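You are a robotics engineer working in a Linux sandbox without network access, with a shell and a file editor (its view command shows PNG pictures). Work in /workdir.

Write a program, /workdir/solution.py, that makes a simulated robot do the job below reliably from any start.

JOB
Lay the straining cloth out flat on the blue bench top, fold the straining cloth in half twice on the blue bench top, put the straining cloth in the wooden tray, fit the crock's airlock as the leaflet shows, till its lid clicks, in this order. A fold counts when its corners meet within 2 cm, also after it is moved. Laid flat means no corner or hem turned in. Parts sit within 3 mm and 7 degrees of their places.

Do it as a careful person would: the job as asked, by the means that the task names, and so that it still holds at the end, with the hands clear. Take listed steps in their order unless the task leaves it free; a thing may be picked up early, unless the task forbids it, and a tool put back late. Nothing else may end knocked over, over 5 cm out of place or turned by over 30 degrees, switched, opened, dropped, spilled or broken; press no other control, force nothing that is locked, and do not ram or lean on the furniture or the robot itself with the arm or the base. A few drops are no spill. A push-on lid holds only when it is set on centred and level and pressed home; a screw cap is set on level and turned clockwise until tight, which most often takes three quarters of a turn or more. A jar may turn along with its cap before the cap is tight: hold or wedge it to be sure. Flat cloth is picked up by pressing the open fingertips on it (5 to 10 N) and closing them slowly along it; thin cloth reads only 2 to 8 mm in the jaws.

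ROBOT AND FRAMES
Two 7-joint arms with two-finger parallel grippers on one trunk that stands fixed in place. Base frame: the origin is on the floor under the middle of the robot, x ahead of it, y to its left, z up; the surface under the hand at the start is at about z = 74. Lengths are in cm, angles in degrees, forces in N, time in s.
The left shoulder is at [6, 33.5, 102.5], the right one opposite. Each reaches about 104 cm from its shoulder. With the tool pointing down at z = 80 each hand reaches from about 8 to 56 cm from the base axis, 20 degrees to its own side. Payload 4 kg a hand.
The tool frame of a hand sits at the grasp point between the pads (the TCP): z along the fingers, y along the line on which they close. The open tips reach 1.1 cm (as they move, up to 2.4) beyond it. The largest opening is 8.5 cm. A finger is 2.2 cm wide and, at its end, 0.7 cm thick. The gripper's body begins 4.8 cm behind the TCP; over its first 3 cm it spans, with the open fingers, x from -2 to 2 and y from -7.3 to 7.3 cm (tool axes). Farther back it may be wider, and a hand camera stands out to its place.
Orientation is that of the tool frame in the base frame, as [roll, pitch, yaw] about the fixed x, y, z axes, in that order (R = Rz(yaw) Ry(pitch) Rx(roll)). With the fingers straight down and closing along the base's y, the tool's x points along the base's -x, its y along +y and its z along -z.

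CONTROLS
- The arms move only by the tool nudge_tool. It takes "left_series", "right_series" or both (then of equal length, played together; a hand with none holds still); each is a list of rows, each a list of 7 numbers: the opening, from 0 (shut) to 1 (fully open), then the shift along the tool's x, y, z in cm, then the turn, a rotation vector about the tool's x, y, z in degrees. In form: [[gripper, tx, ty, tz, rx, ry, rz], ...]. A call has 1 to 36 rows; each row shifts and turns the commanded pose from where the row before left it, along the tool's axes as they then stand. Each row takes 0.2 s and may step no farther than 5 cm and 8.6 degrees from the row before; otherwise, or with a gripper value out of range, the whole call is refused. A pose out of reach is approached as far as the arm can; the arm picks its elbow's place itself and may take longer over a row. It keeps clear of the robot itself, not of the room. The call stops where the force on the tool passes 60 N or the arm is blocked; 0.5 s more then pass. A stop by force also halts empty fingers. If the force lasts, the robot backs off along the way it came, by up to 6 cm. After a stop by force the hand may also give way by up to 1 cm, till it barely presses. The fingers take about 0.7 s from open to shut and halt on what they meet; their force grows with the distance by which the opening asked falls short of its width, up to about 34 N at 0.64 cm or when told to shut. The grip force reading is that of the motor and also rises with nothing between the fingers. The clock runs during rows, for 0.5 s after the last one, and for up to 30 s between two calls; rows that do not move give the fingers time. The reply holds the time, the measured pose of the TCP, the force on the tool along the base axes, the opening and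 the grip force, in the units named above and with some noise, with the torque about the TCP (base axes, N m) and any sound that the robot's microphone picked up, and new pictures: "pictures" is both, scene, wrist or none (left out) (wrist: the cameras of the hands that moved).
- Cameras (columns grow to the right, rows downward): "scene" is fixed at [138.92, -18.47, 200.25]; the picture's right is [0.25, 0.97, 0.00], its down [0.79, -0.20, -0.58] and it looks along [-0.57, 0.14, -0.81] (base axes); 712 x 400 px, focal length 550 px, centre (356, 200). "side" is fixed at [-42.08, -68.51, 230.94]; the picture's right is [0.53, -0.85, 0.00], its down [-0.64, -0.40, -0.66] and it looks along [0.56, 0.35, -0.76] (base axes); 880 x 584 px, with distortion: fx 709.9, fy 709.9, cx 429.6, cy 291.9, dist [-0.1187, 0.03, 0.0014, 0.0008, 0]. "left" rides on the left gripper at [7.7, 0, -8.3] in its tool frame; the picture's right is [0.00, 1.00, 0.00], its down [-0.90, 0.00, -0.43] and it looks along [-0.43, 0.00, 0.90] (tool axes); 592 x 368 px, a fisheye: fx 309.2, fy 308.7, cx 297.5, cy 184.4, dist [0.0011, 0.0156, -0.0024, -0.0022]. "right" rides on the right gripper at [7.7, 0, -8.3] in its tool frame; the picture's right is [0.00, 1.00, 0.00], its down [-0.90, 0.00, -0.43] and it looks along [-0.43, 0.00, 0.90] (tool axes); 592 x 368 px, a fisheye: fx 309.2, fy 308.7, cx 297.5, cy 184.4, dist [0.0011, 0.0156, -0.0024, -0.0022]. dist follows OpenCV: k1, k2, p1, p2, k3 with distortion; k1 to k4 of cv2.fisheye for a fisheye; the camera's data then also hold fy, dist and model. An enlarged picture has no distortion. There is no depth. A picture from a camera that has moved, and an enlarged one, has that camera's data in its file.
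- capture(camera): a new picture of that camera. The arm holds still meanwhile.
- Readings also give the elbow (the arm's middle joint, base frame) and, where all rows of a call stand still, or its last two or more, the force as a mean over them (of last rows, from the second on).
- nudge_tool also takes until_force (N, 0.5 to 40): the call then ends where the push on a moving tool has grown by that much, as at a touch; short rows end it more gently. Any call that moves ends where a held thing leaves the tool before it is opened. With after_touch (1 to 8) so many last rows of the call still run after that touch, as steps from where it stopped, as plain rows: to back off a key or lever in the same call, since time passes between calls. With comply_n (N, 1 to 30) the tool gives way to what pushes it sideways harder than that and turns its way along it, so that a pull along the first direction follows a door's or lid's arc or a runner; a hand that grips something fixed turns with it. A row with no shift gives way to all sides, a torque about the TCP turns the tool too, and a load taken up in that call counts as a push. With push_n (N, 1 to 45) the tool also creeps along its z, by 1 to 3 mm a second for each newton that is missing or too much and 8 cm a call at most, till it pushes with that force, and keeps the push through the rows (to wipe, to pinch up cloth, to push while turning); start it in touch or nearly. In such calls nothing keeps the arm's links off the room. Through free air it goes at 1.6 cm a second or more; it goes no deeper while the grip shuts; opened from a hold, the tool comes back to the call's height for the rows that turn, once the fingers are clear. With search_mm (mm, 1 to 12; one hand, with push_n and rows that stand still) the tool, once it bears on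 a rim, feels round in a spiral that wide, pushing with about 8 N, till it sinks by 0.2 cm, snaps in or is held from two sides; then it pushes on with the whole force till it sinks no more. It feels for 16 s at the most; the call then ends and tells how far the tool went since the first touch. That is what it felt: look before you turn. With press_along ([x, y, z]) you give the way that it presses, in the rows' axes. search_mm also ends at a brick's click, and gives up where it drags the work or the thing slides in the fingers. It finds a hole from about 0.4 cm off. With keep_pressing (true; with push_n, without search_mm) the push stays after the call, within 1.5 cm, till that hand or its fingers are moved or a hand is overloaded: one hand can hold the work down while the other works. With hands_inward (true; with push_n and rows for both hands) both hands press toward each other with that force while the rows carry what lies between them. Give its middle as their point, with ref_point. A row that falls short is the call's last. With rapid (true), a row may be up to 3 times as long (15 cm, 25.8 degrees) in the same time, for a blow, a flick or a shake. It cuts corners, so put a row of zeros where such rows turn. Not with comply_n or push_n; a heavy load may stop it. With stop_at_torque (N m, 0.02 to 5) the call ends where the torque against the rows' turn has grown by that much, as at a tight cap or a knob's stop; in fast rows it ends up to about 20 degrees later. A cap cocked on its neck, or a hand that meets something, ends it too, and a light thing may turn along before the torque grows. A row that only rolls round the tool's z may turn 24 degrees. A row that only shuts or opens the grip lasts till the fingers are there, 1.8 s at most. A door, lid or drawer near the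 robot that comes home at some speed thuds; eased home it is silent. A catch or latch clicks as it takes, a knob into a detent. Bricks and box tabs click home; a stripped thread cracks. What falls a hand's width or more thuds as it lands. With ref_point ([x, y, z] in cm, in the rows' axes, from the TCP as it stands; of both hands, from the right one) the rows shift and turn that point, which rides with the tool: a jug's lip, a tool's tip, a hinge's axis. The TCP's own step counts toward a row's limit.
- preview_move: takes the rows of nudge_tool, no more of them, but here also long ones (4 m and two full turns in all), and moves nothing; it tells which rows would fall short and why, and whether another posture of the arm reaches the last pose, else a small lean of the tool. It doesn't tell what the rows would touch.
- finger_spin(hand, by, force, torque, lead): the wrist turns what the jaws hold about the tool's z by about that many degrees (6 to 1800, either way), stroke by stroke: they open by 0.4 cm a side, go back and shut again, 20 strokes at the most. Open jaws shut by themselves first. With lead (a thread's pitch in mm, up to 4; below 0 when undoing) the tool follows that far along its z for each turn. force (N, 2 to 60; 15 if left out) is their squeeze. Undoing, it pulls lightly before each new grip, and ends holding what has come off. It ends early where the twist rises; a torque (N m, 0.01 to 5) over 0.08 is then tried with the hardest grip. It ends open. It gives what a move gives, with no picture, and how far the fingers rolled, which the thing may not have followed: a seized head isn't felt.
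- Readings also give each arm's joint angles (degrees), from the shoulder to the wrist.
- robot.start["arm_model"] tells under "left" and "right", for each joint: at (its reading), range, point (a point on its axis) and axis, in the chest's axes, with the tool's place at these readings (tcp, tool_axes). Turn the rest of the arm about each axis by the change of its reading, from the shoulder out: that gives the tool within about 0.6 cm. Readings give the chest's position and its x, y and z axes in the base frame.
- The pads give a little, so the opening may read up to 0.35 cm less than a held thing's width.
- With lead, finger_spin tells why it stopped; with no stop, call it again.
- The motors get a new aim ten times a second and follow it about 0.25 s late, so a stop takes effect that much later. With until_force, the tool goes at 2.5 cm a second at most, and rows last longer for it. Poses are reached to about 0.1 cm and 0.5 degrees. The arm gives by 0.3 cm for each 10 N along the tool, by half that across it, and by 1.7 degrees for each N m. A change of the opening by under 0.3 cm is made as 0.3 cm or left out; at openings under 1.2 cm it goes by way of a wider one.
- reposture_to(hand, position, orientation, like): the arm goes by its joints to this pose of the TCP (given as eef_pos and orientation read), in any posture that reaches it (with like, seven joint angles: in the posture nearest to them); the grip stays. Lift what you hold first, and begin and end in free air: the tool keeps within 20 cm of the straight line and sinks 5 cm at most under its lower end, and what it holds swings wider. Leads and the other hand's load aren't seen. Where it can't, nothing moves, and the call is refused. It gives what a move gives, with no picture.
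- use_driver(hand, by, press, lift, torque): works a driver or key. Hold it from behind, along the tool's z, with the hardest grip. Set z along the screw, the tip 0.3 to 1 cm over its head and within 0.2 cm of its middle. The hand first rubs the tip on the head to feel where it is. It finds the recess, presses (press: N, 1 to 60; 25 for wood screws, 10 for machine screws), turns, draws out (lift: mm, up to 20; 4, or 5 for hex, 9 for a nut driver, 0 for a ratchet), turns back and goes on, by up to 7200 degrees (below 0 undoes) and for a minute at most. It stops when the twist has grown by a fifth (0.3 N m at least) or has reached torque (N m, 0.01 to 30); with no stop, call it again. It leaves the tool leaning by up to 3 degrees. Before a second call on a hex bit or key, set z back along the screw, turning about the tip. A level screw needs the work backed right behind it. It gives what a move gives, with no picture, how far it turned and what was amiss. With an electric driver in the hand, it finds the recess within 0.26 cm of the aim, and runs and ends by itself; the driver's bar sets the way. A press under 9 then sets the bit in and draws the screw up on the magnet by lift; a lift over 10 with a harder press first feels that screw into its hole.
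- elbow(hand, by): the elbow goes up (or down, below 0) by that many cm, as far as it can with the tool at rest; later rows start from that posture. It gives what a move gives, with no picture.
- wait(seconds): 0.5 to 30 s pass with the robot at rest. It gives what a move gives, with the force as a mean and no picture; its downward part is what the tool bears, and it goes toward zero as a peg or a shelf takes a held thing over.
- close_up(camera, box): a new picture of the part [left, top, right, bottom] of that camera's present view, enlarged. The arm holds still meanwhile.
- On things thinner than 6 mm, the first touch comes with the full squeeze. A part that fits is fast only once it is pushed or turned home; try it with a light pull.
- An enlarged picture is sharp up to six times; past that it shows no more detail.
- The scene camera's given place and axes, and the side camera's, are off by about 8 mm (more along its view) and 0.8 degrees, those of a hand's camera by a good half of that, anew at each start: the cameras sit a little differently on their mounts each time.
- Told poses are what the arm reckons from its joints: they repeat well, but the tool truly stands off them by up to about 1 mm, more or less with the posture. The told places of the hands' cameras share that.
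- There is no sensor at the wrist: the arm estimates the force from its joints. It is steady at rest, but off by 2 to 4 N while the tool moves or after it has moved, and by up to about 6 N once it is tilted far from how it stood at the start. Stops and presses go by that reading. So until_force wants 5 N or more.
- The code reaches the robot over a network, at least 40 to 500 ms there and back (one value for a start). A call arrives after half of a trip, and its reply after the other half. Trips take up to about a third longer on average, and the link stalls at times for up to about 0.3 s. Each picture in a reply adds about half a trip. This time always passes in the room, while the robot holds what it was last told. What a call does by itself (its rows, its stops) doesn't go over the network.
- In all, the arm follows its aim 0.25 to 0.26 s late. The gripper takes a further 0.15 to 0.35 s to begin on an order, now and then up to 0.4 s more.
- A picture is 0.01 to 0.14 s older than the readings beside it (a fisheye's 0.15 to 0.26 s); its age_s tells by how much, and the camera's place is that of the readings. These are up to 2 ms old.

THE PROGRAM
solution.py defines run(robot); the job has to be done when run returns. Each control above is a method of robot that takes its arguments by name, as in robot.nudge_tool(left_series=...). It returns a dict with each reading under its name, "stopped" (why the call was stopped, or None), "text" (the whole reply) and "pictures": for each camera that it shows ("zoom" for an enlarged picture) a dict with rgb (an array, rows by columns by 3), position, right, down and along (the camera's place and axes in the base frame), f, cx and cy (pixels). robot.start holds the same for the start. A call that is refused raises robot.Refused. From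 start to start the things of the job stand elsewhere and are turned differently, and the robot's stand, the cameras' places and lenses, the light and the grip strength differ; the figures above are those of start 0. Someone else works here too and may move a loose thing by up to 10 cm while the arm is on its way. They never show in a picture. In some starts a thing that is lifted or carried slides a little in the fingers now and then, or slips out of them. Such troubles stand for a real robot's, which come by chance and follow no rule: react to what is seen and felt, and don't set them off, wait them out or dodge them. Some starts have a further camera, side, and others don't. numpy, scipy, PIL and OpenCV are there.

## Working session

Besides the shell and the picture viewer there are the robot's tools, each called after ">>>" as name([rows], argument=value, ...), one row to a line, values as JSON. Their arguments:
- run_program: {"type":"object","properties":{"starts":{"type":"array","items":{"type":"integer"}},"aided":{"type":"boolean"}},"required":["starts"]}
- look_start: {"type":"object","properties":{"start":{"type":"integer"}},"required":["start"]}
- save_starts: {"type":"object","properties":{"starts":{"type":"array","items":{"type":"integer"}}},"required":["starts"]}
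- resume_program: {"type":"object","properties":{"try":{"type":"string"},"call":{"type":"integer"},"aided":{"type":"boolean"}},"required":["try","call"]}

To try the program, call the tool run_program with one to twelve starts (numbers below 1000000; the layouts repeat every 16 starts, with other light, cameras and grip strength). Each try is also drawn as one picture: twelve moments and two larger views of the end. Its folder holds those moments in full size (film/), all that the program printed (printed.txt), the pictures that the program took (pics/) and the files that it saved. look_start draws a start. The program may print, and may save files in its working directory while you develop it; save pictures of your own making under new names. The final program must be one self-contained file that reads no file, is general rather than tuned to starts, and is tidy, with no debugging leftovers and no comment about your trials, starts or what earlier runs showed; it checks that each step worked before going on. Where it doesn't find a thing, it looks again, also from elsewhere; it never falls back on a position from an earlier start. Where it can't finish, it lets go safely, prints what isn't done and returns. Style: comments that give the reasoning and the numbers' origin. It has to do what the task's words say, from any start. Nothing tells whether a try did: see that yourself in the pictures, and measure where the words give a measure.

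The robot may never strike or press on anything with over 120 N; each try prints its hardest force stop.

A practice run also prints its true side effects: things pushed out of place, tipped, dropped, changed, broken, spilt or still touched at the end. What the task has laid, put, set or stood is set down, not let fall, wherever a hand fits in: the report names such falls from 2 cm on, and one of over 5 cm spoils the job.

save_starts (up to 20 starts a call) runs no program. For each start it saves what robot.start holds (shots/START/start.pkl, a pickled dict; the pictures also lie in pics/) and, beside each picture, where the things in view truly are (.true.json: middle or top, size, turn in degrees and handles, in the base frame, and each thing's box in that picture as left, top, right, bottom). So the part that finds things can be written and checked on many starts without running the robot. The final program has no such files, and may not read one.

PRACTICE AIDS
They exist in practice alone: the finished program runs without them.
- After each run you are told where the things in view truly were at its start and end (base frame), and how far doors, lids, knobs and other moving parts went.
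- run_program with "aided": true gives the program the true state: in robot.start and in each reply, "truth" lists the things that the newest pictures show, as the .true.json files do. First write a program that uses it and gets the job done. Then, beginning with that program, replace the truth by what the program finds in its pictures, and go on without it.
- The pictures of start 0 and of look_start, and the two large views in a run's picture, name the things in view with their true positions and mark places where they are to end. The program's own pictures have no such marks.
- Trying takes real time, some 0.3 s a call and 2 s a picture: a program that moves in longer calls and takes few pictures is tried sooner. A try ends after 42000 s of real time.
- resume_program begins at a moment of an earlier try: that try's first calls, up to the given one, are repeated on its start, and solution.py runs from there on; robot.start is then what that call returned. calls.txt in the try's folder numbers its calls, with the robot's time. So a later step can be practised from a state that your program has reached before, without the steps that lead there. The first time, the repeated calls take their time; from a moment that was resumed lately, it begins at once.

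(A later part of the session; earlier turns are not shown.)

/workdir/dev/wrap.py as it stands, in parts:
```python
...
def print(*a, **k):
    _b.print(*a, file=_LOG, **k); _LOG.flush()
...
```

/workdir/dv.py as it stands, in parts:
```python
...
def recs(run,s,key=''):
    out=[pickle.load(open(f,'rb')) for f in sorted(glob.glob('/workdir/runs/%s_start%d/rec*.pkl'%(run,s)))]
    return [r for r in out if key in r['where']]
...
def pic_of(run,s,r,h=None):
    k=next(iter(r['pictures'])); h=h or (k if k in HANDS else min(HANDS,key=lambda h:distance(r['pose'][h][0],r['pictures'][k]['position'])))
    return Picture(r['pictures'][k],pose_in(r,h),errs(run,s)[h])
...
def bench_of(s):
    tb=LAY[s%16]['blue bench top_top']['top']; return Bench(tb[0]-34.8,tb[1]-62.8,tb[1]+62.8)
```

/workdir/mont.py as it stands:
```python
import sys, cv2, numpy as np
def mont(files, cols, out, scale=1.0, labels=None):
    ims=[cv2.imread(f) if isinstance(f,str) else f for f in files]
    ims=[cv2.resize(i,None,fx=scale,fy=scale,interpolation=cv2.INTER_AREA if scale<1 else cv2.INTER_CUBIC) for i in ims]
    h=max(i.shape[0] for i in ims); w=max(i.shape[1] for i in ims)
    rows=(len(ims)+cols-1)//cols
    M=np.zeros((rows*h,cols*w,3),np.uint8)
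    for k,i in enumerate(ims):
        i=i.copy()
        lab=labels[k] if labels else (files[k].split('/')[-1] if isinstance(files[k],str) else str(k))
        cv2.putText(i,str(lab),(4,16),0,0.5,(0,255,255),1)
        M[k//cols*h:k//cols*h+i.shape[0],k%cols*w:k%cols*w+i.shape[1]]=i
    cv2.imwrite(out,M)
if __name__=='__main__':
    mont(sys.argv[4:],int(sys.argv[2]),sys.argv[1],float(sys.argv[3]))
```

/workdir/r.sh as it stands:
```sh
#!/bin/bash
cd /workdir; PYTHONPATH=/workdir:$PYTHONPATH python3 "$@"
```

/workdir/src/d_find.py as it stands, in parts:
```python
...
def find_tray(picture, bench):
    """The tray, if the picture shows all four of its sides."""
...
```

```bash
cd /workdir && cat > lg.sh <<'EOF'
#!/bin/bash
# usage: lg.sh RUN START  -> non-move lines + brief moves
grep -v -E '^  #[0-9]+ (capture|close_up)' runs/$1_start$2/log.txt | awk '/^  #/{ if ($0 ~ /stopped|REFUSED|short/) print substr($0,1,60) " ... " substr($0, index($0,"stopped"), 160); else {w=$3; split(w,a,"<"); k=a[1] "<" a[2]; if (k!=last) printf "%s %s %s\n", $1,$2,w; last=k}; next} {print substr($0,1,230)}'
EOF
chmod +x lg.sh; for s in 23 28; do echo "=== $s"; ./lg.sh 016 $s | head -70; done
```

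```text
=== 23
#1 t3.3 survey
crock 0.62 ring 0.77 lid 0.81 block 0.85 bung 0.45 cup 0.72 float 0.83   #7 t11.9 measure_edge<survey | r p[44.6, -5.1, 89.5] F[1, 0, 3] g8.51/0 J[41, 27, 2, 103, 8, 43, -45]
LAYOUT None
lane -8.240318684566432 bench Bench(edge=np.float64(42.343322155009844), right=np.float64(-58.04031868456643), left=np.float64(67.55968131543356)) Tray(centre=array([ 70.65, -31.31]), angle=np.float64(26.0), size=array([26.8, 25.7
#9 t15.6 see_tray<move_tray<put_cloth_away
#11 t18.5 move_tray<put_cloth_away<put_cloth_away
#16 t31.5 see_tray<move_tray<put_cloth_away
Starting over with the cloth: the tray is not to be seen
#22 t39.2 lay_down<put_cloth_away<put_cloth_away
#23 t40.9 rest<lay_down<put_cloth_away
#24 t43.1 see_tray<move_tray<put_cloth_away
Starting over with the cloth: the tray is not to be seen
#30 t51.4 lay_down<put_cloth_away<put_cloth_away
#31 t53.2 rest<lay_down<put_cloth_away
#32 t54.7 lift_elbow<rest<lay_down
#33 t57.2 see_tray<move_tray<put_cloth_away
Starting over with the cloth: the tray is not to be seen
#39 t64.8 lay_down<put_cloth_away<put_cloth_away
#40 t66.7 rest<lay_down<put_cloth_away
#41 t69.2 see_tray<move_tray<put_cloth_away
CLOTH FAILED Traceback (most recent call last):
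  File "solution.py", line 1913, in put_cloth_away
    raise Trouble('three goes at the cloth failed')
<run_path>.Trouble: three goes at the cloth failed

During handling of the above exception, another exception occurred:

Traceback (most recent call last):
  File "solution.py", line 1995, in put_cloth_away
    if DO_CLOTH: _cloth_job(site, to_do)
                 ~~~~~~~~~~^^^^^^^^^^^^^
  File "solution.py", line 1915, in put_cloth_away
    site.move_tray(home.centre, home.angle)
    ~~~~~~~~~~~~~~^^^^^^^^^^^^^^^^^^^^^^^^^
  File "solution.py", line 994, in move_tray
    picture = self.see_tray()
  File "solution.py", line 988, in see_tray
    raise Trouble('the tray is not to be seen')
<run_path>.Trouble: the tray is not to be seen

CLOTH END 74.1 {'lay the cloth flat', 'fit the lid', 'fit the ring', 'fit the float', 'fold it twice', 'fit the bung', 'fit the cup', 'put it in the tray'} {'name': 'straining cloth', 'centre': [58.1, 9.5, 76.1], 'corners': [[45.5
#47 t76.2 rest
#48 t78.1 lift_elbow<rest
#49 t80.0 see_things<fit
crock 0.77 ring 0.81 lid 0.88 block 0.84 bung 0.47 cup 0.62 float 0.8   #53 t84.9 come_over<reach_standing<reach | l p[56.3, 38.0, 101.3] F[0, 1, 1] g7.26/0 J[-31, 26, -33, 84, 10, 65, 29]
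#54 t86.6 come_over<reach_standing<reach
ROUND guess [56.44 37.98 75.1 ] got [56.06 38.06 75.1 ] axis [0. 0. 1.] 0.66 None [('green neck ring', [56.1, 38.1, 74.5], [74.0, 75.1], 0)]
#56 t88.3 grip<pick<pick
#59 t94.7 fit
#60 t95.8 sight<insert<fit
ROUND guess [65.8  38.81 92.78] got [65.78 38.82 92.78] axis [-0. -0.  1.] 0.71 ('free', array([65.81, 38.81, 92.85]), 0.72) [('green neck ring', [65.9, 38.9, 92.3], [91.7, 92.8], 0)]
ROUND guess [70.83 38.83 89.2 ] got [70.41 38.73 89.2 ] axis [0. 0. 1.] 0.75 None [('cider crock', [70.5, 38.8, 81.6], [74.0, 89.2], 0)]
#63 t98.2 insert<fit
sunk ring 2.25 [0.03 0.05 0.06]
#65 t104.0 seat_home<fit
ROUND guess [70.41 38.73 87.9 ] got [70.46 38.72 87.9 ] axis [0. 0. 1.] 0.77 ('free', array([70.46, 38.72, 87.99]), 0.78) [('green neck ring', [70.5, 38.8, 87.3], [86.8, 87.9], 0)]
#68 t108.3 come_over<reach_standing<reach
ROUND guess [55.22 57.19 76.8 ] got [54.83 57.5  76.8 ] axis [0. 0. 1.] 0.84 None [('rubber bung', [54.8, 57.6, 75.4], [74.0, 76.8], 0)]
#71 t111.5 grip<pick<pick
#74 t119.5 fit
#75 t120.5 sight<insert<fit
ROUND guess [65.44 38.69 94.41] got [65.37 38.71 94.41] axis [-0. -0.  1.] 0.77 ('free', array([65.29, 38.7 , 94.24]), 0.79) [('rubber bung', [65.5, 38.7, 93.0], [91.6, 94.4], 0)]
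ROUND guess [70.41 38.73 89.2 ] got [70.42 38.74 89.2 ] axis [0. 0. 1.] 0.78 None [('cider crock', [70.5, 38.8, 81.6], [74.0, 89.2], 0)]
#78 t122.9 insert<fit
  #79 t125.5 insert<fit | l p[70.4, 38.8, 92.6] F[-1, 0, 0]  ... stopped in row 9 (left hand): the force on the tool changed by as much as was asked; the commanded pose now lies on the row's line, as far along as the tool got
sunk bung 0.54 [-0.02  0.05  0.07]
#81 t128.1 sight<insert<fit
ROUND guess [65.39 38.76 94.48] got [65.4  38.75 94.48] axis [-0. -0.  1.] 0.76 ('free', array([65.27, 38.75, 94.24]), 0.8) [('rubber bung', [65.5, 38.8, 93.1], [91.7, 94.5], 0)]
ROUND guess [70.42 38.74 89.2 ] got [70.42 38.74 89.2 ] axis [0. 0. 1.] 0.78 None [('cider crock', [70.5, 38.8, 81.6], [74.0, 89.2], 0)]
#84 t130.4 insert<fit
=== 28
#1 t3.3 survey
crock 0.77 ring 0.77 lid 0.88 block 0.84 bung 0.47 cup 0.78 float 0.79   #7 t13.4 measure_edge<survey | r p[44.0, -24.6, 89.4] F[1, 0, 1] g8.51/0 J[-3, 18, -22, 119, 17, 35, -31]
LAYOUT None
lane -22.815517719135414 bench Bench(edge=np.float64(42.23190545720316), right=np.float64(-72.61551771913541), left=np.float64(52.98448228086458)) Tray(centre=array([ 73.82, -43.06]), angle=np.float64(1.0), size=array([26.66, 25.3
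#9 t17.2 see_tray<move_tray<put_cloth_away
#11 t21.1 move_tray<put_cloth_away<put_cloth_away
#16 t35.4 see_tray<move_tray<put_cloth_away
Starting over with the cloth: the tray is not to be seen
#22 t44.5 lay_down<put_cloth_away<put_cloth_away
#23 t46.8 rest<lay_down<put_cloth_away
#24 t49.6 see_tray<move_tray<put_cloth_away
Starting over with the cloth: the tray is not to be seen
#30 t58.4 lay_down<put_cloth_away<put_cloth_away
#31 t60.1 rest<lay_down<put_cloth_away
#32 t63.0 see_tray<move_tray<put_cloth_away
Starting over with the cloth: the tray is not to be seen
#38 t71.7 lay_down<put_cloth_away<put_cloth_away
#39 t73.5 rest<lay_down<put_cloth_away
#40 t76.2 see_tray<move_tray<put_cloth_away
CLOTH FAILED Traceback (most recent call last):
  File "solution.py", line 1913, in put_cloth_away
    raise Trouble('three goes at the cloth failed')
<run_path>.Trouble: three goes at the cloth failed

During handling of the above exception, another exception occurred:

Traceback (most recent call last):
  File "solution.py", line 1995, in put_cloth_away
    if DO_CLOTH: _cloth_job(site, to_do)
                 ~~~~~~~~~~^^^^^^^^^^^^^
  File "solution.py", line 1915, in put_cloth_away
    site.move_tray(home.centre, home.angle)
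    ~~~~~~~~~~~~~~^^^^^^^^^^^^^^^^^^^^^^^^^
  File "solution.py", line 994, in move_tray
    picture = self.see_tray()
  File "solution.py", line 988, in see_tray
    raise Trouble('the tray is not to be seen')
<run_path>.Trouble: the tray is not to be seen

CLOTH END 82.1 {'lay the cloth flat', 'fold it twice', 'fit the float', 'fit the ring', 'fit the lid', 'fit the bung', 'put it in the tray', 'fit the cup'} {'name': 'straining cloth', 'centre': [65.4, -8.4, 76.0], 'corners': [[53.
#46 t84.8 rest
#47 t87.3 see_things<fit
crock 0.78 ring 0.74 lid 0.88 block 0.67 bung 0.45 cup 0.82 float 0.82   #51 t93.2 come_over<reach_standing<reach | l p[58.1, 27.7, 101.4] F[-1, 0, -1] g7.19/0 J[6, 24, -1, 83, 2, 63, -8]
#52 t95.1 come_over<reach_standing<reach
ROUND guess [58.27 27.81 75.1 ] got [58.28 27.75 75.1 ] axis [0. 0. 1.] 0.68 None [('green neck ring', [58.4, 27.7, 74.5], [74.0, 75.1], 0)]
#54 t97.3 grip<pick<pick
#57 t104.3 fit
#58 t105.6 sight<insert<fit
ROUND guess [67.17 18.42 92.78] got [67.24 18.39 92.78] axis [-0.  0.  1.] 0.68 ('free', array([67.16, 18.38, 92.62]), 0.75) [('green neck ring', [67.3, 18.4, 92.2], [91.7, 92.8], 0)]
ROUND guess [72.24 18.47 89.2 ] got [72.17 18.33 89.2 ] axis [0. 0. 1.] 0.73 None [('cider crock', [72.3, 18.3, 81.6], [74.0, 89.2], 0)]
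#61 t108.8 insert<fit
sunk ring 2.42 [ 0.03 -0.01 -0.01]
#63 t114.7 seat_home<fit
ROUND guess [72.17 18.33 87.9 ] got [72.18 18.34 87.9 ] axis [0. 0. 1.] 0.71 ('free', array([72.17, 18.34, 87.74]), 0.76) [('green neck ring', [72.3, 18.3, 87.3], [86.8, 87.9], 0)]
#66 t119.3 come_over<reach_standing<reach
ROUND guess [59.13 17.44 76.8 ] got [59.07 17.16 76.8 ] axis [0. 0. 1.] 0.82 None [('rubber bung', [59.2, 17.2, 75.4], [74.0, 76.8], 0)]
#69 t123.2 grip<pick<pick
#72 t130.9 fit
#73 t132.2 sight<insert<fit
ROUND guess [67.21 18.25 94.47] got [67.01 18.24 93.94] axis [ 0. -0.  1.] 0.82 ('free', array([67.01, 18.24, 93.94]), 0.82) [('rubber bung', [67.3, 18.2, 93.1], [91.7, 94.5], 1)]
ROUND guess [72.17 18.33 89.2 ] got [72.17 18.33 89.2 ] axis [0. 0. 1.] 0.76 None [('cider crock', [72.3, 18.3, 81.6], [74.0, 89.2], 0)]
#76 t135.4 insert<fit
sunk bung 1.73 [-0.05  0.05  0.03]
#78 t141.5 push<seat_home<fit
#80 t145.7 seat_home<fit
ROUND guess [72.17 18.33 90.4 ] got [72.24 18.32 90.4 ] axis [0. 0. 1.] 0.86 ('free', array([72.22, 18.31, 90.16]), 0.88) [('rubber bung', [72.3, 18.3, 89.0], [87.6, 90.4], 0)]
#83 t150.6 come_over<reach_standing<reach
ROUND guess [71.81 38.08 80.4 ] got [71.81 37.86 80.4 ] axis [0. 0. 1.] 0.76 None [('airlock cup', [71.9, 37.9, 77.5], [74.0, 81.0], 0)]
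#86 t154.4 grip<pick<pick
#91 t164.8 fit
```

```bash
cd /workdir && cat src/g_site.py src/j_run.py
```

```text
# ------------------------------------------------------------------------------------------------ the bench

class Site:
    """The bench and what stands on it, as last seen."""

    def __init__(self, robot):
        self.arms = Arms(robot)
        self.eyes = Eyes(self.arms)
        self.bench = self.tray = self.heap = self.cloth_y = None
        self.things = {}

    def survey(self):
        """Find everything with both cameras, from further places if the first two don't show it all."""
        eyes = self.eyes
        for count, (x, y, turn) in enumerate([(52, 21, 90), (56, 21, 0), (66, 36, 0), (50, 36, 0), (66, 16, 0)]):
            eyes.aim({hand: eyes.viewpoint(hand, (x, y * SIDE[hand], 122), -turn * SIDE[hand]) for hand in HANDS})
            for hand in HANDS:
                eyes.whole(hand)
            if count == 0:
                continue
            left, right = (eyes.calibrate(hand) for hand in HANDS)
            self.bench = bench = find_bench(left)
            if bench:
                self.tray = next(filter(None, (find_tray(picture, bench) for picture in right[::-1])), None)
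                self.things = {}
                self.heap = self.cloth_in(right[-1], (bench.left + bench.right) / 2) or self.heap
            if bench and self.tray and self.heap:
                self.cloth_y = self.heap.centre[1]
                self.things = find_things(left, bench, [(*xy, 1.5, TOP + 4) for xy in self.heap.rim[::20]])
                if len(self.things) == len(LOOKS):
                    break
        if 'crock' not in self.things:
            raise Trouble('bench, tray, cloth and crock are not all to be seen')
        self.measure_edge()

    def measure_edge(self):
        """The fingers will work 3 mm from the bench's edge, so it is measured from close by."""
        for y in self.cloth_y + np.array([-16, -28, -4]):
            edge = self.bench.edge
            self.eyes.aim({'right': self.eyes.viewpoint('right', (edge + 8, y, TOP + 25), lean=10)})
            picture = self.eyes.enlarged('right', (edge, y, TOP), 10)
            edge = edge_near(picture, edge, y + np.arange(-8, 8.1, 0.5), 2.5)
            if edge is not None:
                self.bench = self.bench._replace(edge=edge)
                return
        raise Trouble("the bench's edge is not to be seen")

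    def posts(self):
        return posts_of(self.things) + tray_posts(self.tray)

    def cloth_in(self, picture, y, z=TOP + 0.1):
        """The cloth on the bench around y, if the picture shows it."""
        edge, right, left = self.bench
        plan = Plan(picture, (edge + 21, y), 27, z)
        posts = posts_of(self.things)
        if self.tray:
            posts += tray_posts(self.tray) + [(*self.tray.centre, TRAY_SIDE / 2, TRAY_TOP)]
        xs, ys = np.moveaxis(plan.points, -1, 0)
        leaflet = (xs > edge + LEAFLET - 1) & (ys > (left + right) / 2 + 6)
        overhang = (xs > edge - 4.5) & (plan.light > 0)     # the floor and the robot's stand are darker than the top
        mask = cloth_mask(plan, ((xs > edge) | overhang) & (ys > right + 0.3) & ~leaflet & ~plan.hidden_by(posts))
        return None if mask is None else Cloth(plan, mask)

    def see_cloth(self):
        """The cloth from above, with the camera turned and set off so that its fingers are out of the way."""
        edge, right, left = self.bench
        places = [self.cloth_y, right + 63, right + 35]
        while places:
            y = places.pop(0)
            self.eyes.aim({'left': Arms.REST['left'],
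                           'right': self.eyes.viewpoint('right', (edge + 19, y - 12, TOP + 52), 90)})
            picture = self.eyes.enlarged('right', (edge + 21, y, TOP), 27)
            cloth = self.cloth_in(picture, y)
            if cloth is None:
                continue
            if abs(cloth.rim[:, 1] - y).max() > 26 and abs(cloth.centre[1] - y) > 3 and places:
                places[0] = cloth.centre[1]             # it runs out of the picture
                continue
            # From this height the camera's tilt is worth 3 mm; the bench's edge in the same picture takes it out.
            covered = cloth.plan.points[cloth.mask & (cloth.plan.points[..., 0] < edge + 2), 1]
            free = [line for line in y + np.arange(-26, 26, 0.5) if not (abs(covered - line) < 1.5).any()]
            seen = edge_near(picture, edge, free, 1.2) if len(free) > 8 else None
            if seen is not None:
                picture.position[0] += edge - seen
            self.cloth_y = cloth.centre[1]
            return self.cloth_in(picture, y, TOP + (0.1 if cloth.open > 0.45 else 0.6)) or cloth
        raise Trouble('the cloth is not to be seen on the bench')

    def see_things(self, skip, gap=OPEN):
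        """Find the crock and the small things anew, from two sides."""
        edge, _, left = self.bench
        pictures = []
        for x, y in ((18, -44), (24, -22)):
            self.eyes.aim({'left': self.eyes.viewpoint('left', (edge + x, left + y, 122))._replace(gap=gap)})
            pictures.append(self.eyes.whole('left'))
        things = find_things(pictures, self.bench, skip=skip)
        if 'crock' not in things:
            raise Trouble('the crock is not to be seen')
        self.things = things

    def see_tray(self):
        """Find the tray anew, first where it should be. Returns the picture."""
        edge, right, _ = self.bench
        for x, y in (self.tray.centre, (edge + 42, right + 25), (edge + 28, right + 45)):
            self.eyes.aim({'left': Arms.REST['left'], 'right': self.eyes.viewpoint('right', (x - 9, y, 122))})
            picture = self.eyes.whole('right')
            tray = find_tray(picture, self.bench)
            if tray:
                self.tray = tray
                return picture
        raise Trouble('the tray is not to be seen')

    def move_tray(self, centre, angle, avoid=None):
        """Slide the tray by its left wall, taking hold away from the points to avoid. Returns a picture of it."""
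        arms = self.arms
        for _ in range(4):
            picture = self.see_tray()
            tray = self.tray
            if distance(tray.centre, centre) < 2.5 and abs(tray.angle - angle) < 8:
                return picture

            def wall(along, centre=tray.centre, angle=tray.angle):
                return centre + spun((along, (tray.size[1] - TRAY_WALL) / 2), angle)

            along = -6 if avoid is None else max((-6, -9, -3, 0),
                                                 key=lambda along: min(3.5, distance(avoid, wall(along)).min()))
            start, end = wall(along), wall(along, centre, angle)
            lean = min(range(0, 41, 2), key=lambda lean: sum(strain('right', above(xy, 1.6, downward(turn, lean)))
                                                             for xy, turn in ((start, tray.angle), (end, angle))))
            R = downward(tray.angle, lean)
            arms.go({'right': [eased('right', above(start, 20, R, 3.4)), above(start, 5, R, 3.4)]})
            if not arms.play({'right': [above(start, 1.6, R, 3.4)]}, 0.5, until_force=10):
                arms.play({'right': [Way(gap=0), Way()]})
            if abs(arms.gap('right') - TRAY_WALL) < 0.5:
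                ways = [above(wall(along, tray.centre + (centre - tray.centre) * k, turn), 1.75, downward(turn, lean))
                        for k, turn in zip(np.linspace(0, 1, 5), np.linspace(tray.angle, angle, 5))]
                if not arms.play({'right': ways + [above(end, 1.6, ways[-1].R)]}, 2.2):
                    self.tray = tray._replace(centre=np.array(centre), angle=angle)
            arms.play({'right': [Way(gap=3.0), Way(), arms.raised('right', TOP + 10)]}, 3)
        raise Trouble('the tray could not be moved')


# -------------------------------------------------------------------------------------------------- the job

def put_cloth_away(site, to_do):
    """The tray stands where the cloth has to be spread, so it waits in the back corner and is then put back."""
    home, work = site.tray, ClothWork(site)
    corner = (site.bench.edge + 55, site.bench.right + 12.8)
    print('lane', work.lane, 'bench', site.bench, site.tray, site.things)  #DEV
    try:
        for _ in range(3):
            try:
                site.move_tray(corner, 0, site.heap.rim)
                to_do.update(CLOTH_STEPS)
                flat = work.lay_flat()
                to_do.discard(CLOTH_STEPS[0])
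                packet = work.fold_twice(flat)
                to_do.discard(CLOTH_STEPS[1])
                work.put_in_tray(packet)
                to_do.discard(CLOTH_STEPS[2])
                return
            except Trouble as trouble:
                print('Starting over with the cloth:', trouble)
                work.lay_down()
        raise Trouble('three goes at the cloth failed')
    finally:
        site.move_tray(home.centre, home.angle)


CLOTH_STEPS = ['lay the cloth flat', 'fold it twice', 'put it in the tray']
AIRLOCK_STEPS = {name: 'fit the ' + name for name in PARTS}


def run(robot):
    site, steps = Site(robot), CLOTH_STEPS + list(AIRLOCK_STEPS.values())
    to_do = set(steps)
    try:
        site.survey()
        put_cloth_away(site, to_do)
        site.arms.rest()
        airlock = Airlock(site)
        for name, step in AIRLOCK_STEPS.items():
            airlock.fit(name)
            to_do.discard(step)
        print('Done.')
    except (Trouble, robot.Refused) as trouble:
        print('Stopped: %s. Not done: %s.' % (trouble, ', '.join(step for step in steps if step in to_do)))
    site.arms.play({hand: [site.arms.raised(hand, 104), Arms.REST[hand]] for hand in HANDS})
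```

```bash
cd /workdir && cat src/d_find.py | sed -n 1,200p; ls runs/016_start23 runs/016_start23/pics | head -60
```

```text
# ------------------------------------------------------------------------------------------ finding things

# Sizes as measured in the pictures. The bench stands square to the robot, with walls behind and on the left and
# the leaflet on its last third.
BENCH_LENGTH, BENCH_DEPTH, LEAFLET = 125.6, 69.6, 43.0
TRAY_SIDE, TRAY_WALL, TRAY_FLOOR, TRAY_TOP = 26.5, 0.8, 74.4, 77.5
NECK_TOP = 89.2

Bench = namedtuple('Bench', 'edge right left')          # x of the near edge, y of the two ends
Tray = namedtuple('Tray', 'centre angle size')          # size along the angle and across it

# Radius and height of what shows from above, its hues and their least strength. The cup is white.
Look = namedtuple('Look', 'radius height hues strength')
LOOKS = {'crock': Look(5.5, 8.8, (16, 34), 0.35), 'ring': Look(2.75, 1.0, (-140, -50), 0.13),
         'lid': Look(2.05, 2.2, (33, 60), 0.4), 'block': Look(3.4, 3.0, (8, 28), 0.3),
         'bung': Look(1.75, 2.8, (24, 42), 0.6), 'cup': Look(1.7, 4.5, None, 0.45),
         'float': Look(0.9, 3.4, (-25, 16), 0.2)}


def border(plan, axis, sign):
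    """About where the blue top begins, coming along an axis from below (sign 1) or above (-1), if that shows."""
    blue = largest(plan.morph(plan.bench(), cv2.MORPH_OPEN, 0.6))
    blue, seen, places = (np.moveaxis(layer, axis, 0)[::sign] for layer in (blue, plan.seen, plan.points[..., axis]))
    first, lines = blue.argmax(0), np.arange(blue.shape[1])
    usable = (first > 3) & seen[np.maximum(first - 3, 0), lines]
    if usable.sum() < 10 * plan.density:
        return None
    return sign * np.percentile(sign * places[first, lines][usable], 15)    # things and glare only hide the border


def find_bench(pictures):
    plans = [Plan(picture, picture.position, np.array([32, 55]), density=4) for picture in pictures]
    edges, ends = ([place for place in (border(plan, *way) for plan in plans) if place is not None]
                   for way in ((0, 1), (1, -1)))
    if not edges or not ends:
        return None
    return Bench(np.median(edges), max(ends) - BENCH_LENGTH, max(ends))


def edge_near(picture, x, lines, reach):
    """x of the bench's edge: the sharpest change of colour near x along the given lines of y. None if unclear."""
    half = np.ptp(lines) / 2
    plan = Plan(picture, (x, min(lines) + half), np.array([reach, half]) + 0.3, density=20)
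    change = np.linalg.norm(ndi.gaussian_filter(plan.rgb.astype(np.float32), (2, 4, 0), order=(1, 0, 0)), axis=2)
    columns = ((np.asarray(lines) - plan.origin[1]) * plan.density).astype(int)
    columns = columns[plan.seen[:, columns].all(0)]
    places = plan.points[change[:, columns].argmax(0), 0, 0]
    agreeing = abs(places[:, None] - places) < 0.15
    if len(places) < 8 or agreeing.sum(1).max() < 0.4 * len(places):
        return None
    return places[agreeing[agreeing.sum(1).argmax()]].mean()


def find_tray(picture, bench):
    """The tray, if the picture shows all four of its sides."""
    plan = Plan(picture, picture.position, 40, TRAY_TOP, 6)
    x, y = np.moveaxis(picture.on_level(np.dstack([plan.points, np.full(plan.seen.shape, TRAY_TOP)]), TOP), -1, 0)
    on_bench = (x > bench.edge + 0.7) & (x < bench.edge + BENCH_DEPTH - 0.7) & (y > bench.right + 0.7)
    wood = plan.coloured((5, 31), 0.3) & on_bench
    wood = largest(plan.morph(plan.morph(wood, cv2.MORPH_CLOSE, 0.2), cv2.MORPH_OPEN, 0.4))
    if wood.sum() < 150 * plan.density ** 2:
        return None
    rim = plan.rim(wood)
    best = None
    for angle in np.arange(-45, 45, 0.5):
        # Each side is the line that most of the outline lies on, so cloth that touches the tray doesn't count.
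        votes, sides = 0, []
        for places in spun(rim, -angle).T:
            bins = np.arange(places.min() - 1, places.max() + 1, 0.1)
            counts = ndi.gaussian_filter1d(np.histogram(places, bins)[0].astype(float), 2)
            spans = bins[None, :-1] - bins[:-1, None]
            pairs = np.sqrt(counts[:, None] * counts[None]) * (abs(spans - TRAY_SIDE - 0.7) < 2.2)
            votes += pairs.max()
            sides.append(bins[list(np.unravel_index(pairs.argmax(), pairs.shape))] + 0.05)
        if best is None or votes > best[0]:
            best = (votes, angle, np.array(sides))
    _, angle, sides = best
    # Of a wall that faces the camera, the outline shows the foot, which seems nearer to it than the rim.
    nadir, height = spun(picture.position[:2], -angle)[:, None], picture.position[2]
    facing = (sides - nadir) * (1, -1) > 0
    sides = np.where(facing, nadir + (sides - nadir) * (height - TOP) / (height - TRAY_TOP), sides)
    size = sides[:, 1] - sides[:, 0]
    return Tray(spun(sides.mean(1), angle), angle, size) if abs(size - TRAY_SIDE).max() < 1.5 else None


def tray_posts(tray):
    offsets = [offset for offset in grid(1, 0.2) if abs(offset).max() > 0.9]
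    return [(*(tray.centre + spun(offset * (tray.size / 2 - 0.8), tray.angle)), 1.2, TRAY_TOP) for offset in offsets]


def posts_of(things):
    """Upright cylinders (x, y, radius, top) round the things; the cup may be standing or lying."""
    shapes = {'crock': [(5.75, 85), (3.5, 87), (2.0, NECK_TOP)], 'cup': [(2.0, 81), (4.0, 77.4)],
              'block': [(4.4, 77)], 'float': [(0.9, 78)]}
    return [(*xy, radius, top) for name, xy in things.items()
            for radius, top in shapes.get(name, [(LOOKS[name].radius, TOP + LOOKS[name].height)])]


def coloured_like(plan, name):
    look = LOOKS[name]
    if look.hues is None:                               # warmer or lighter than the top round it, glare or not
        warmer, lighter = (layer - ndi.median_filter(layer[::4, ::4], 3 * plan.density).repeat(4, 0).repeat(4, 1)
                           [:len(layer), :layer.shape[1]] for layer in (plan.warm, plan.light))
        return ((warmer > 0.12) | (lighter > 0.2)) & (plan.strength < look.strength)
    return plan.coloured(look.hues, look.strength)


def find_things(pictures, bench, known=(), skip=()):
    """Where the crock and the small things stand, as far as they show. known: posts of what isn't sought.

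    Each is sought as a patch of its colour and size with blue top round it, at its own height so that the views
    agree; what has been found hides what lies behind it.
    """
    centre, half, density = (bench.edge + LEAFLET / 2 + 2, bench.left - 35), np.array([LEAFLET / 2 + 6, 37]), 5
    things, posts = {}, list(known)
    for name, look in LOOKS.items():
        if name in skip:
            continue
        plans = [Plan(picture, centre, half, TOP + look.height, density) for picture in pictures]
        shown = [plan.seen & ~plan.hidden_by(posts) for plan in plans]

        def share(masks, inner, outer):
            radii = np.hypot(*np.mgrid[-40:41, -40:41]) / density
            kernel = ((radii >= inner) & (radii <= outer)).astype(np.float32)
            part, whole = (cv2.filter2D(np.sum(layers, 0, dtype=np.float32), -1, kernel / kernel.sum())
                           for layers in ([mask & each for mask, each in zip(masks, shown)], shown))
            return part / (whole + 0.15)

        own, blue = [coloured_like(plan, name) for plan in plans], [plan.bench() for plan in plans]
        hole = {'ring': 2.0, 'bung': 0.6}.get(name, 0)
        around = (look.radius + 1.2, look.radius + 2.4)
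        score = share(own, hole, look.radius - 0.1) * (1 - share(own, *around)) * (0.3 + 0.7 * share(blue, *around))
        if hole:
            score *= 1 - share(own, 0, hole - 0.3) / 2
        x, y = np.moveaxis(plans[0].points, -1, 0)
        score *= (x > bench.edge) & (x < bench.edge + LEAFLET - 1) & (y < bench.left)
        if score.max() > 0.2:
            things[name] = plans[0].points[largest(score > 0.9 * score.max())].mean(0)
            posts.append((*things[name], look.radius + 0.8, posts_of({name: things[name]})[0][3]))
        print(name, round(float(score.max()), 2), end=' ')  #DEV
    return things


runs/016_start23:
calls.txt
film
film.png
log.txt
pics
printed.txt
rec002.pkl
rec003.pkl
rec005.pkl
rec006.pkl
rec008.pkl
rec010.pkl
rec017.pkl
rec019.pkl
rec021.pkl
rec025.pkl
rec027.pkl
rec029.pkl
rec034.pkl
rec036.pkl
rec038.pkl
rec042.pkl
rec044.pkl
rec046.pkl
rec050.pkl
rec052.pkl
rec055.pkl
rec061.pkl
rec062.pkl
rec067.pkl
rec070.pkl
rec076.pkl
rec077.pkl
rec082.pkl
rec083.pkl
rec088.pkl
rec089.pkl
rec094.pkl
rec095.pkl
rec104.pkl
rec112.pkl
rec115.pkl
rec117.pkl
rec125.pkl
rec126.pkl
rec131.pkl
rec132.pkl
rec137.pkl
rec138.pkl
rec143.pkl
rec144.pkl
rec149.pkl
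rec150.pkl
rec159.pkl
rec162.pkl
rec168.pkl
rec169.pkl
rec174.pkl
rec177.pkl
```

```bash
cd /workdir && cat dv.py; cat src/c_see.py
```

```text
import pickle,glob,sys,os,numpy as np,cv2
sys.path.insert(0,'/workdir')
from mont import mont
for _f in sorted(glob.glob('/workdir/src/*.py')): exec(compile(open(_f).read(),_f,'exec'))
def pose_of(d,gap=8.52):
    r=np.array(d['right']);dn=np.array(d['down']);al=np.array(d['along'])
    A=np.c_[[0,1,0],[-0.903,0,-0.43],[-0.43,0,0.903]]
    R=np.c_[r,dn,al]@np.linalg.inv(A); u,_,vt=np.linalg.svd(R); R=u@vt
    return Way(np.array(d['position'])-R@CAMERA,R,gap)
def truth(rep):
    return {t['name'] + ('_top' if 'top' in t else ''): t for t in rep.get('truth',[])}
_C={}
def old(run,s):
    R=pickle.load(open('/workdir/runs/%s_start%d/rec.pkl'%(run,s),'rb')); D=dict(R); T={}
    for t,r in R[:10 if run=='012' else 2][::-1]: T.update(truth(r))
    f='/tmp/err_%s_%d.pkl'%(run,s)
    if os.path.exists(f): E=pickle.load(open(f,'rb'))
    else:
        E={}
        for h in HANDS:
            ds=[r['pictures'][h] for t,r in R if t.endswith(h) and h in r['pictures']]
            E[h]=mount_error(dict(ds[0],rgb=np.mean([d['rgb'] for d in ds],0)),pose_of(ds[0]))
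        pickle.dump(E,open(f,'wb'))
    return R,T,E
S012=[0,1,2,3,4,5,7,8,9,11,13,14]; S011=[0,1,2,3,4,5,6,7,8,10,11,14]
def show(im): return np.ascontiguousarray(im[::-1,::-1,::-1])
def rec(run,s,n): return pickle.load(open('/workdir/runs/%s_start%d/rec%03d.pkl'%(run,s,n),'rb'))
def recs(run,s,key=''):
    out=[pickle.load(open(f,'rb')) for f in sorted(glob.glob('/workdir/runs/%s_start%d/rec*.pkl'%(run,s)))]
    return [r for r in out if key in r['where']]
def pose_in(r,h):
    p,o,g=r['pose'][h]; return Way(np.array(p),Rot.from_euler('xyz',o,degrees=True).as_matrix(),g)
def errs(run,s):
    f='/tmp/err_%s_%d.pkl'%(run,s)
    if not os.path.exists(f):
        R=recs(run,s,'whole<survey'); E={}
        for h in HANDS:
            ds=[r for r in R if h in r['pictures']]
            E[h]=mount_error(dict(ds[-1]['pictures'][h],rgb=np.mean([d['pictures'][h]['rgb'] for d in ds],0)),pose_in(ds[-1],h))
        pickle.dump(E,open(f,'wb'))
    return pickle.load(open(f,'rb'))
def pic_of(run,s,r,h=None):
    k=next(iter(r['pictures'])); h=h or (k if k in HANDS else min(HANDS,key=lambda h:distance(r['pose'][h][0],r['pictures'][k]['position'])))
    return Picture(r['pictures'][k],pose_in(r,h),errs(run,s)[h])
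LAY=pickle.load(open('/tmp/layouts.pkl','rb'))
def bench_of(s):
    tb=LAY[s%16]['blue bench top_top']['top']; return Bench(tb[0]-34.8,tb[1]-62.8,tb[1]+62.8)
# ------------------------------------------------------------------------------------------------- cameras

class Picture:
    """A picture taken from a hand's pose, the camera moved by its mount's error (shift and turn, tool frame)."""

    def __init__(self, data, pose, error=np.zeros(6)):
        self.data, self.rgb, self.pose = data, data['rgb'], pose
        self.position = np.asarray(data['position']) + pose.R @ error[:3]
        axes = np.c_[data['right'], data['down'], data['along']]
        self.axes = Rot.from_rotvec(pose.R @ error[3:], degrees=True).as_matrix() @ axes

    def project(self, points):
        x, y, z = np.moveaxis((np.asarray(points) - self.position) @ self.axes, -1, 0)
        data = self.data
        if data.get('model') == 'fisheye':
            radius = np.hypot(x, y) + 1e-9
            angle = np.arctan2(radius, z)
            scale = angle * (1 + sum(k * angle ** (2 * n + 2) for n, k in enumerate(data['dist']))) / radius
        else:
            scale = 1 / np.maximum(z, 1e-3)
        return np.stack([data['cx'] + data['f'] * x * scale, data['cy'] + data.get('fy', data['f']) * y * scale], -1)

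    def on_level(self, points, z):
        """Where points seem to lie if they are taken to be at the height z."""
        rays = np.asarray(points) - self.position
        return self.position[:2] + rays[..., :2] * (z - self.position[2]) / rays[..., 2:]


def sample(image, rows, columns):
    return ndi.map_coordinates(image, [rows, columns], order=1, mode='nearest')


def mount_error(data, pose):
    """The error of a hand camera's told place, from where the pads of the open fingers show in its picture.

    Work is done close to the fingers, and there this leaves less than 1 mm.
    """
    # Outline of a pad in the tool frame: outer front edge, tip, inner edge of the tip, inner back edge. The
    # tip's front corner is rounded, so the outline runs a quarter of a cm inside the pad's full width.
    corners = np.array([(0.84, 5.11, 0.35), (0.84, 5.11, 1.05), (0.84, 4.26, 1.05), (-1.1, 4.26, 1.05),
                        (-1.1, 4.26, -2.5)])
    points, ahead = [], []
    for s in (1, -1):
        for a, b, count in zip(corners * (1, s, 1), corners[1:] * (1, s, 1), (4, 6, 12, 16)):
            points += [a + (b - a) * k for k in np.linspace(0.2, 0.8, count)]
            ahead += [unit(b - a) * 0.05 * s] * count
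    R, told = pose.R, Picture(data, pose)
    points = pose.p + np.array(points) @ R.T
    along = told.project(points + np.array(ahead) @ R.T) - told.project(points)
    outward = np.c_[-along[:, 1], along[:, 0]] / np.linalg.norm(along, axis=1)[:, None]
    light = cv2.GaussianBlur(data['rgb'].max(2).astype(np.float32) + 15, (0, 0), 0.8)

    def brightening(image, pixels, width):
        outer, inner = pixels + outward * width, pixels - outward * width
        return sample(image, outer[..., 1], outer[..., 0]) - sample(image, inner[..., 1], inner[..., 0])

    # A coarse search over shifts of three times the stated error, then a fit to the edges themselves.
    best, error = -1, None
    for depth in np.arange(-1.6, 1.61, 0.2):
        shifts = np.c_[grid(1.3, 0.07), np.full(len(grid(1.3, 0.07)), depth)] @ told.axes.T
        scores = np.clip(brightening(np.log(light), told.project(points - shifts[:, None]), 2.5), -0.3, 0.4).mean(1)
        if scores.max() > best:
            best, error = scores.max(), np.r_[R.T @ shifts[scores.argmax()], 0, 0, 0]
    for reach in (4, 3):
        pixels = Picture(data, pose, error).project(points)
        steps = np.arange(-reach, reach + 0.01, 0.1)
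        rise = brightening(light, pixels + steps[:, None, None] * outward, 0.7)
        edges, clear = pixels + steps[rise.argmax(0), None] * outward, rise.max(0) > 8

        def misfit(e):
            off = ((Picture(data, pose, e).project(points) - edges) * outward).sum(1)
            return np.r_[off * clear, e / 0.33]         # the mounts are good to about 0.33 cm and degrees an axis

        error = least_squares(misfit, error, loss='soft_l1').x
    return error


def disk(radius):
    return cv2.getStructuringElement(cv2.MORPH_ELLIPSE, (2 * round(radius) + 1,) * 2)


def largest(mask):
    labels, count = ndi.label(mask)
    return labels == np.bincount(labels[mask]).argmax() if count else mask


class Plan:
    """A picture seen from straight above, as if everything in it lay at the height z."""

    def __init__(self, picture, centre, half, z=TOP, density=10):
        self.picture, self.z, self.density = picture, z, density
        self.origin = np.asarray(centre[:2], float) - half
        rows, columns = (np.ones(2) * half * 2 * density).astype(int)
        self.points = self.place(np.stack(np.mgrid[:rows, :columns], -1))
        points = np.dstack([self.points, np.full((rows, columns), z)])
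        pixels = picture.project(points).astype(np.float32)
        self.rgb = cv2.remap(picture.rgb, pixels[..., 0], pixels[..., 1], cv2.INTER_LINEAR,
                             borderMode=cv2.BORDER_REPLICATE)
        self.seen = ((pixels > 1) & (pixels < np.array(picture.rgb.shape[1::-1]) - 2)).all(2)
        rays = (points - picture.position) / distance(points, picture.position)[..., None]
        for ball, radius in list(zip(*hand_balls(picture.pose)))[:10]:      # the hand's own fingers
            self.seen &= rays @ unit(ball - picture.position) < math.cos(radius / distance(ball, picture.position))
        # Colours are log ratios, which shade doesn't change, and the bench's blue takes out the camera's cast:
        # against white it has 0.28 more blue and 0.18 more green than red.
        light = np.log(cv2.GaussianBlur(self.rgb.astype(np.float32), (0, 0), 0.8) + 3)
        ratios = light[..., :1] - light[..., [2, 1]]
        blue = (ratios[..., 0] < -0.12) & self.seen
        cast = np.median(ratios[blue], 0) + (0.28, 0.18) if blue.mean() > 0.05 else (0, 0)
        self.warm, self.red = np.moveaxis(ratios - cast, -1, 0)
        self.hue, self.strength = np.degrees(np.arctan2(self.red, self.warm)), np.hypot(self.red, self.warm)
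        self.light = light.max(2) - (np.median(light.max(2)[blue]) if blue.any() else light.mean())

    def place(self, cells):
        return self.origin + np.asarray(cells) / self.density

    def at(self, layer, points):
        cells = (np.asarray(points) - self.origin) * self.density
        return sample(layer.astype(np.float32), cells[..., 0], cells[..., 1])

    def coloured(self, hues, least):
        return (self.hue > hues[0]) & (self.hue < hues[1]) & (self.strength > least) & self.seen

    def bench(self):
        return (self.warm < -0.08) & (self.red > -0.42) & (self.light > -0.8) & self.seen

    def morph(self, mask, operation, radius):
        return cv2.morphologyEx(mask.astype(np.uint8), operation, disk(radius * self.density)) > 0

    def rim(self, mask):
        contours = cv2.findContours(mask.astype(np.uint8), cv2.RETR_EXTERNAL, cv2.CHAIN_APPROX_NONE)[0]
        return self.place(max(contours, key=len)[:, 0, ::-1])

    def hidden_by(self, posts):
        """What upright cylinders (x, y, radius, top) cover in this view."""
        mask = np.zeros(self.seen.shape, np.uint8)
        for x, y, radius, top in posts:
            rings = [np.r_[(x, y) + radius * heading(a), z] for a in range(0, 360, 30) for z in (TOP, top)]
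            cells = (self.picture.on_level(rings, self.z) - self.origin) * self.density
            cv2.fillConvexPoly(mask, cv2.convexHull(cells[:, ::-1].round().astype(np.int32)), 1)
        return mask > 0


class Eyes:
    """The two hand cameras."""

    def __init__(self, arms):
        self.arms = arms
        self.error = {hand: np.zeros(6) for hand in HANDS}
        # Whole pictures with the fingers wide open.
        self.plain = {hand: [Picture(arms.robot.start['pictures'][hand], arms.pose(hand))] for hand in HANDS}

    def viewpoint(self, hand, position, azimuth=0.0, lean=CAMERA_TILT):
        """The waypoint that puts the camera at position. Where it stays short of that, it leans toward there."""
        R = downward(azimuth, lean)
        camera = eased(hand, Way(position - R @ CAMERA, R)).p + R @ CAMERA
        short = (position - camera)[:2] @ heading(azimuth)
        R = downward(azimuth, lean + math.degrees(math.atan2(short, camera[2] - TOP)))
        return eased(hand, Way(camera - R @ CAMERA, R, OPEN))

    def aim(self, ways):
        """Go up, over to the waypoints, and let the arms come to rest: a picture is up to 0.26 s old."""
        arms = self.arms
        for last_go in (False, True):
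            try:
                arms.go({hand: [arms.raised(hand, 100), way, Way()] for hand, way in ways.items()})
                if last_go or not any(map(arms.flipped, ways)):
                    return
            except Trouble:
                if last_go:
                    raise
            arms.rest(list(ways))

    def whole(self, hand):
        data = self.arms.robot.capture(camera=hand)['pictures'][hand]
        picture = Picture(data, self.arms.pose(hand), self.error[hand])
        if picture.pose.gap > OPEN - 0.1:
            self.plain[hand].append(picture)
        return picture

    def calibrate(self, hand):
        """Returns the pictures taken so far, corrected. In their mean the background fades and the fingers stay."""
        last, mean = self.plain[hand][-1], np.mean([each.rgb for each in self.plain[hand]], 0)
        self.error[hand] = mount_error(dict(last.data, rgb=mean), last.pose)
        self.plain[hand] = [Picture(each.data, each.pose, self.error[hand]) for each in self.plain[hand]]
        return self.plain[hand][1:]

    def enlarged(self, hand, centre, half):
        """An enlarged picture of the level square around centre."""
        pose, earlier = self.arms.pose(hand), self.plain[hand][0]
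        square = np.asarray(centre) + np.c_[grid(half, half), np.zeros(9)]
        pixels = earlier.project(earlier.pose.p + (square - pose.p) @ pose.R @ earlier.pose.R.T)
        size = np.array(earlier.rgb.shape[1::-1])
        low = np.clip(pixels.min(0), 0, size - 40)
        box = np.r_[low, np.clip(pixels.max(0), low + 40, size)].astype(int)
        reply = self.arms.robot.close_up(camera=hand, box=box.tolist())
        return Picture(reply['pictures']['zoom'], pose, self.error[hand])
```

```bash
cd /workdir && cat > t9.py <<'EOF'
from dv import *
ims=[]
for s in (23,28):
    R=[r for r in recs('016',s,'see_tray')][:4]
    for r in R:
        p=pic_of('016',s,r); ims.append(p.rgb[:,:,::-1])
        print(s,r['n'],find_tray(p,bench_of(s)), r['truth'].get('wooden tray_top',{}).get('top'))
cv2.imwrite('v/a.png',np.vstack([np.hstack(ims[i:i+2]) for i in range(0,8,2)]))
EOF
./r.sh t9.py
```

```text
23 10 Tray(centre=array([ 70.74213551, -31.2564268 ]), angle=np.float64(26.5), size=array([27. , 25.9])) [70.4, -31.6, 74.4]
23 17 None [96.9, -45.4, 74.4]
23 19 None [96.9, -45.4, 74.4]
23 21 None [96.9, -45.4, 74.4]
28 10 Tray(centre=array([ 73.88387454, -42.94069226]), angle=np.float64(1.0), size=array([26.7, 25.7])) [73.8, -43.1, 74.4]
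28 17 None [97.1, -60.0, 74.4]
28 19 None [97.1, -60.0, 74.4]
28 21 None [97.1, -60.0, 74.4]
```

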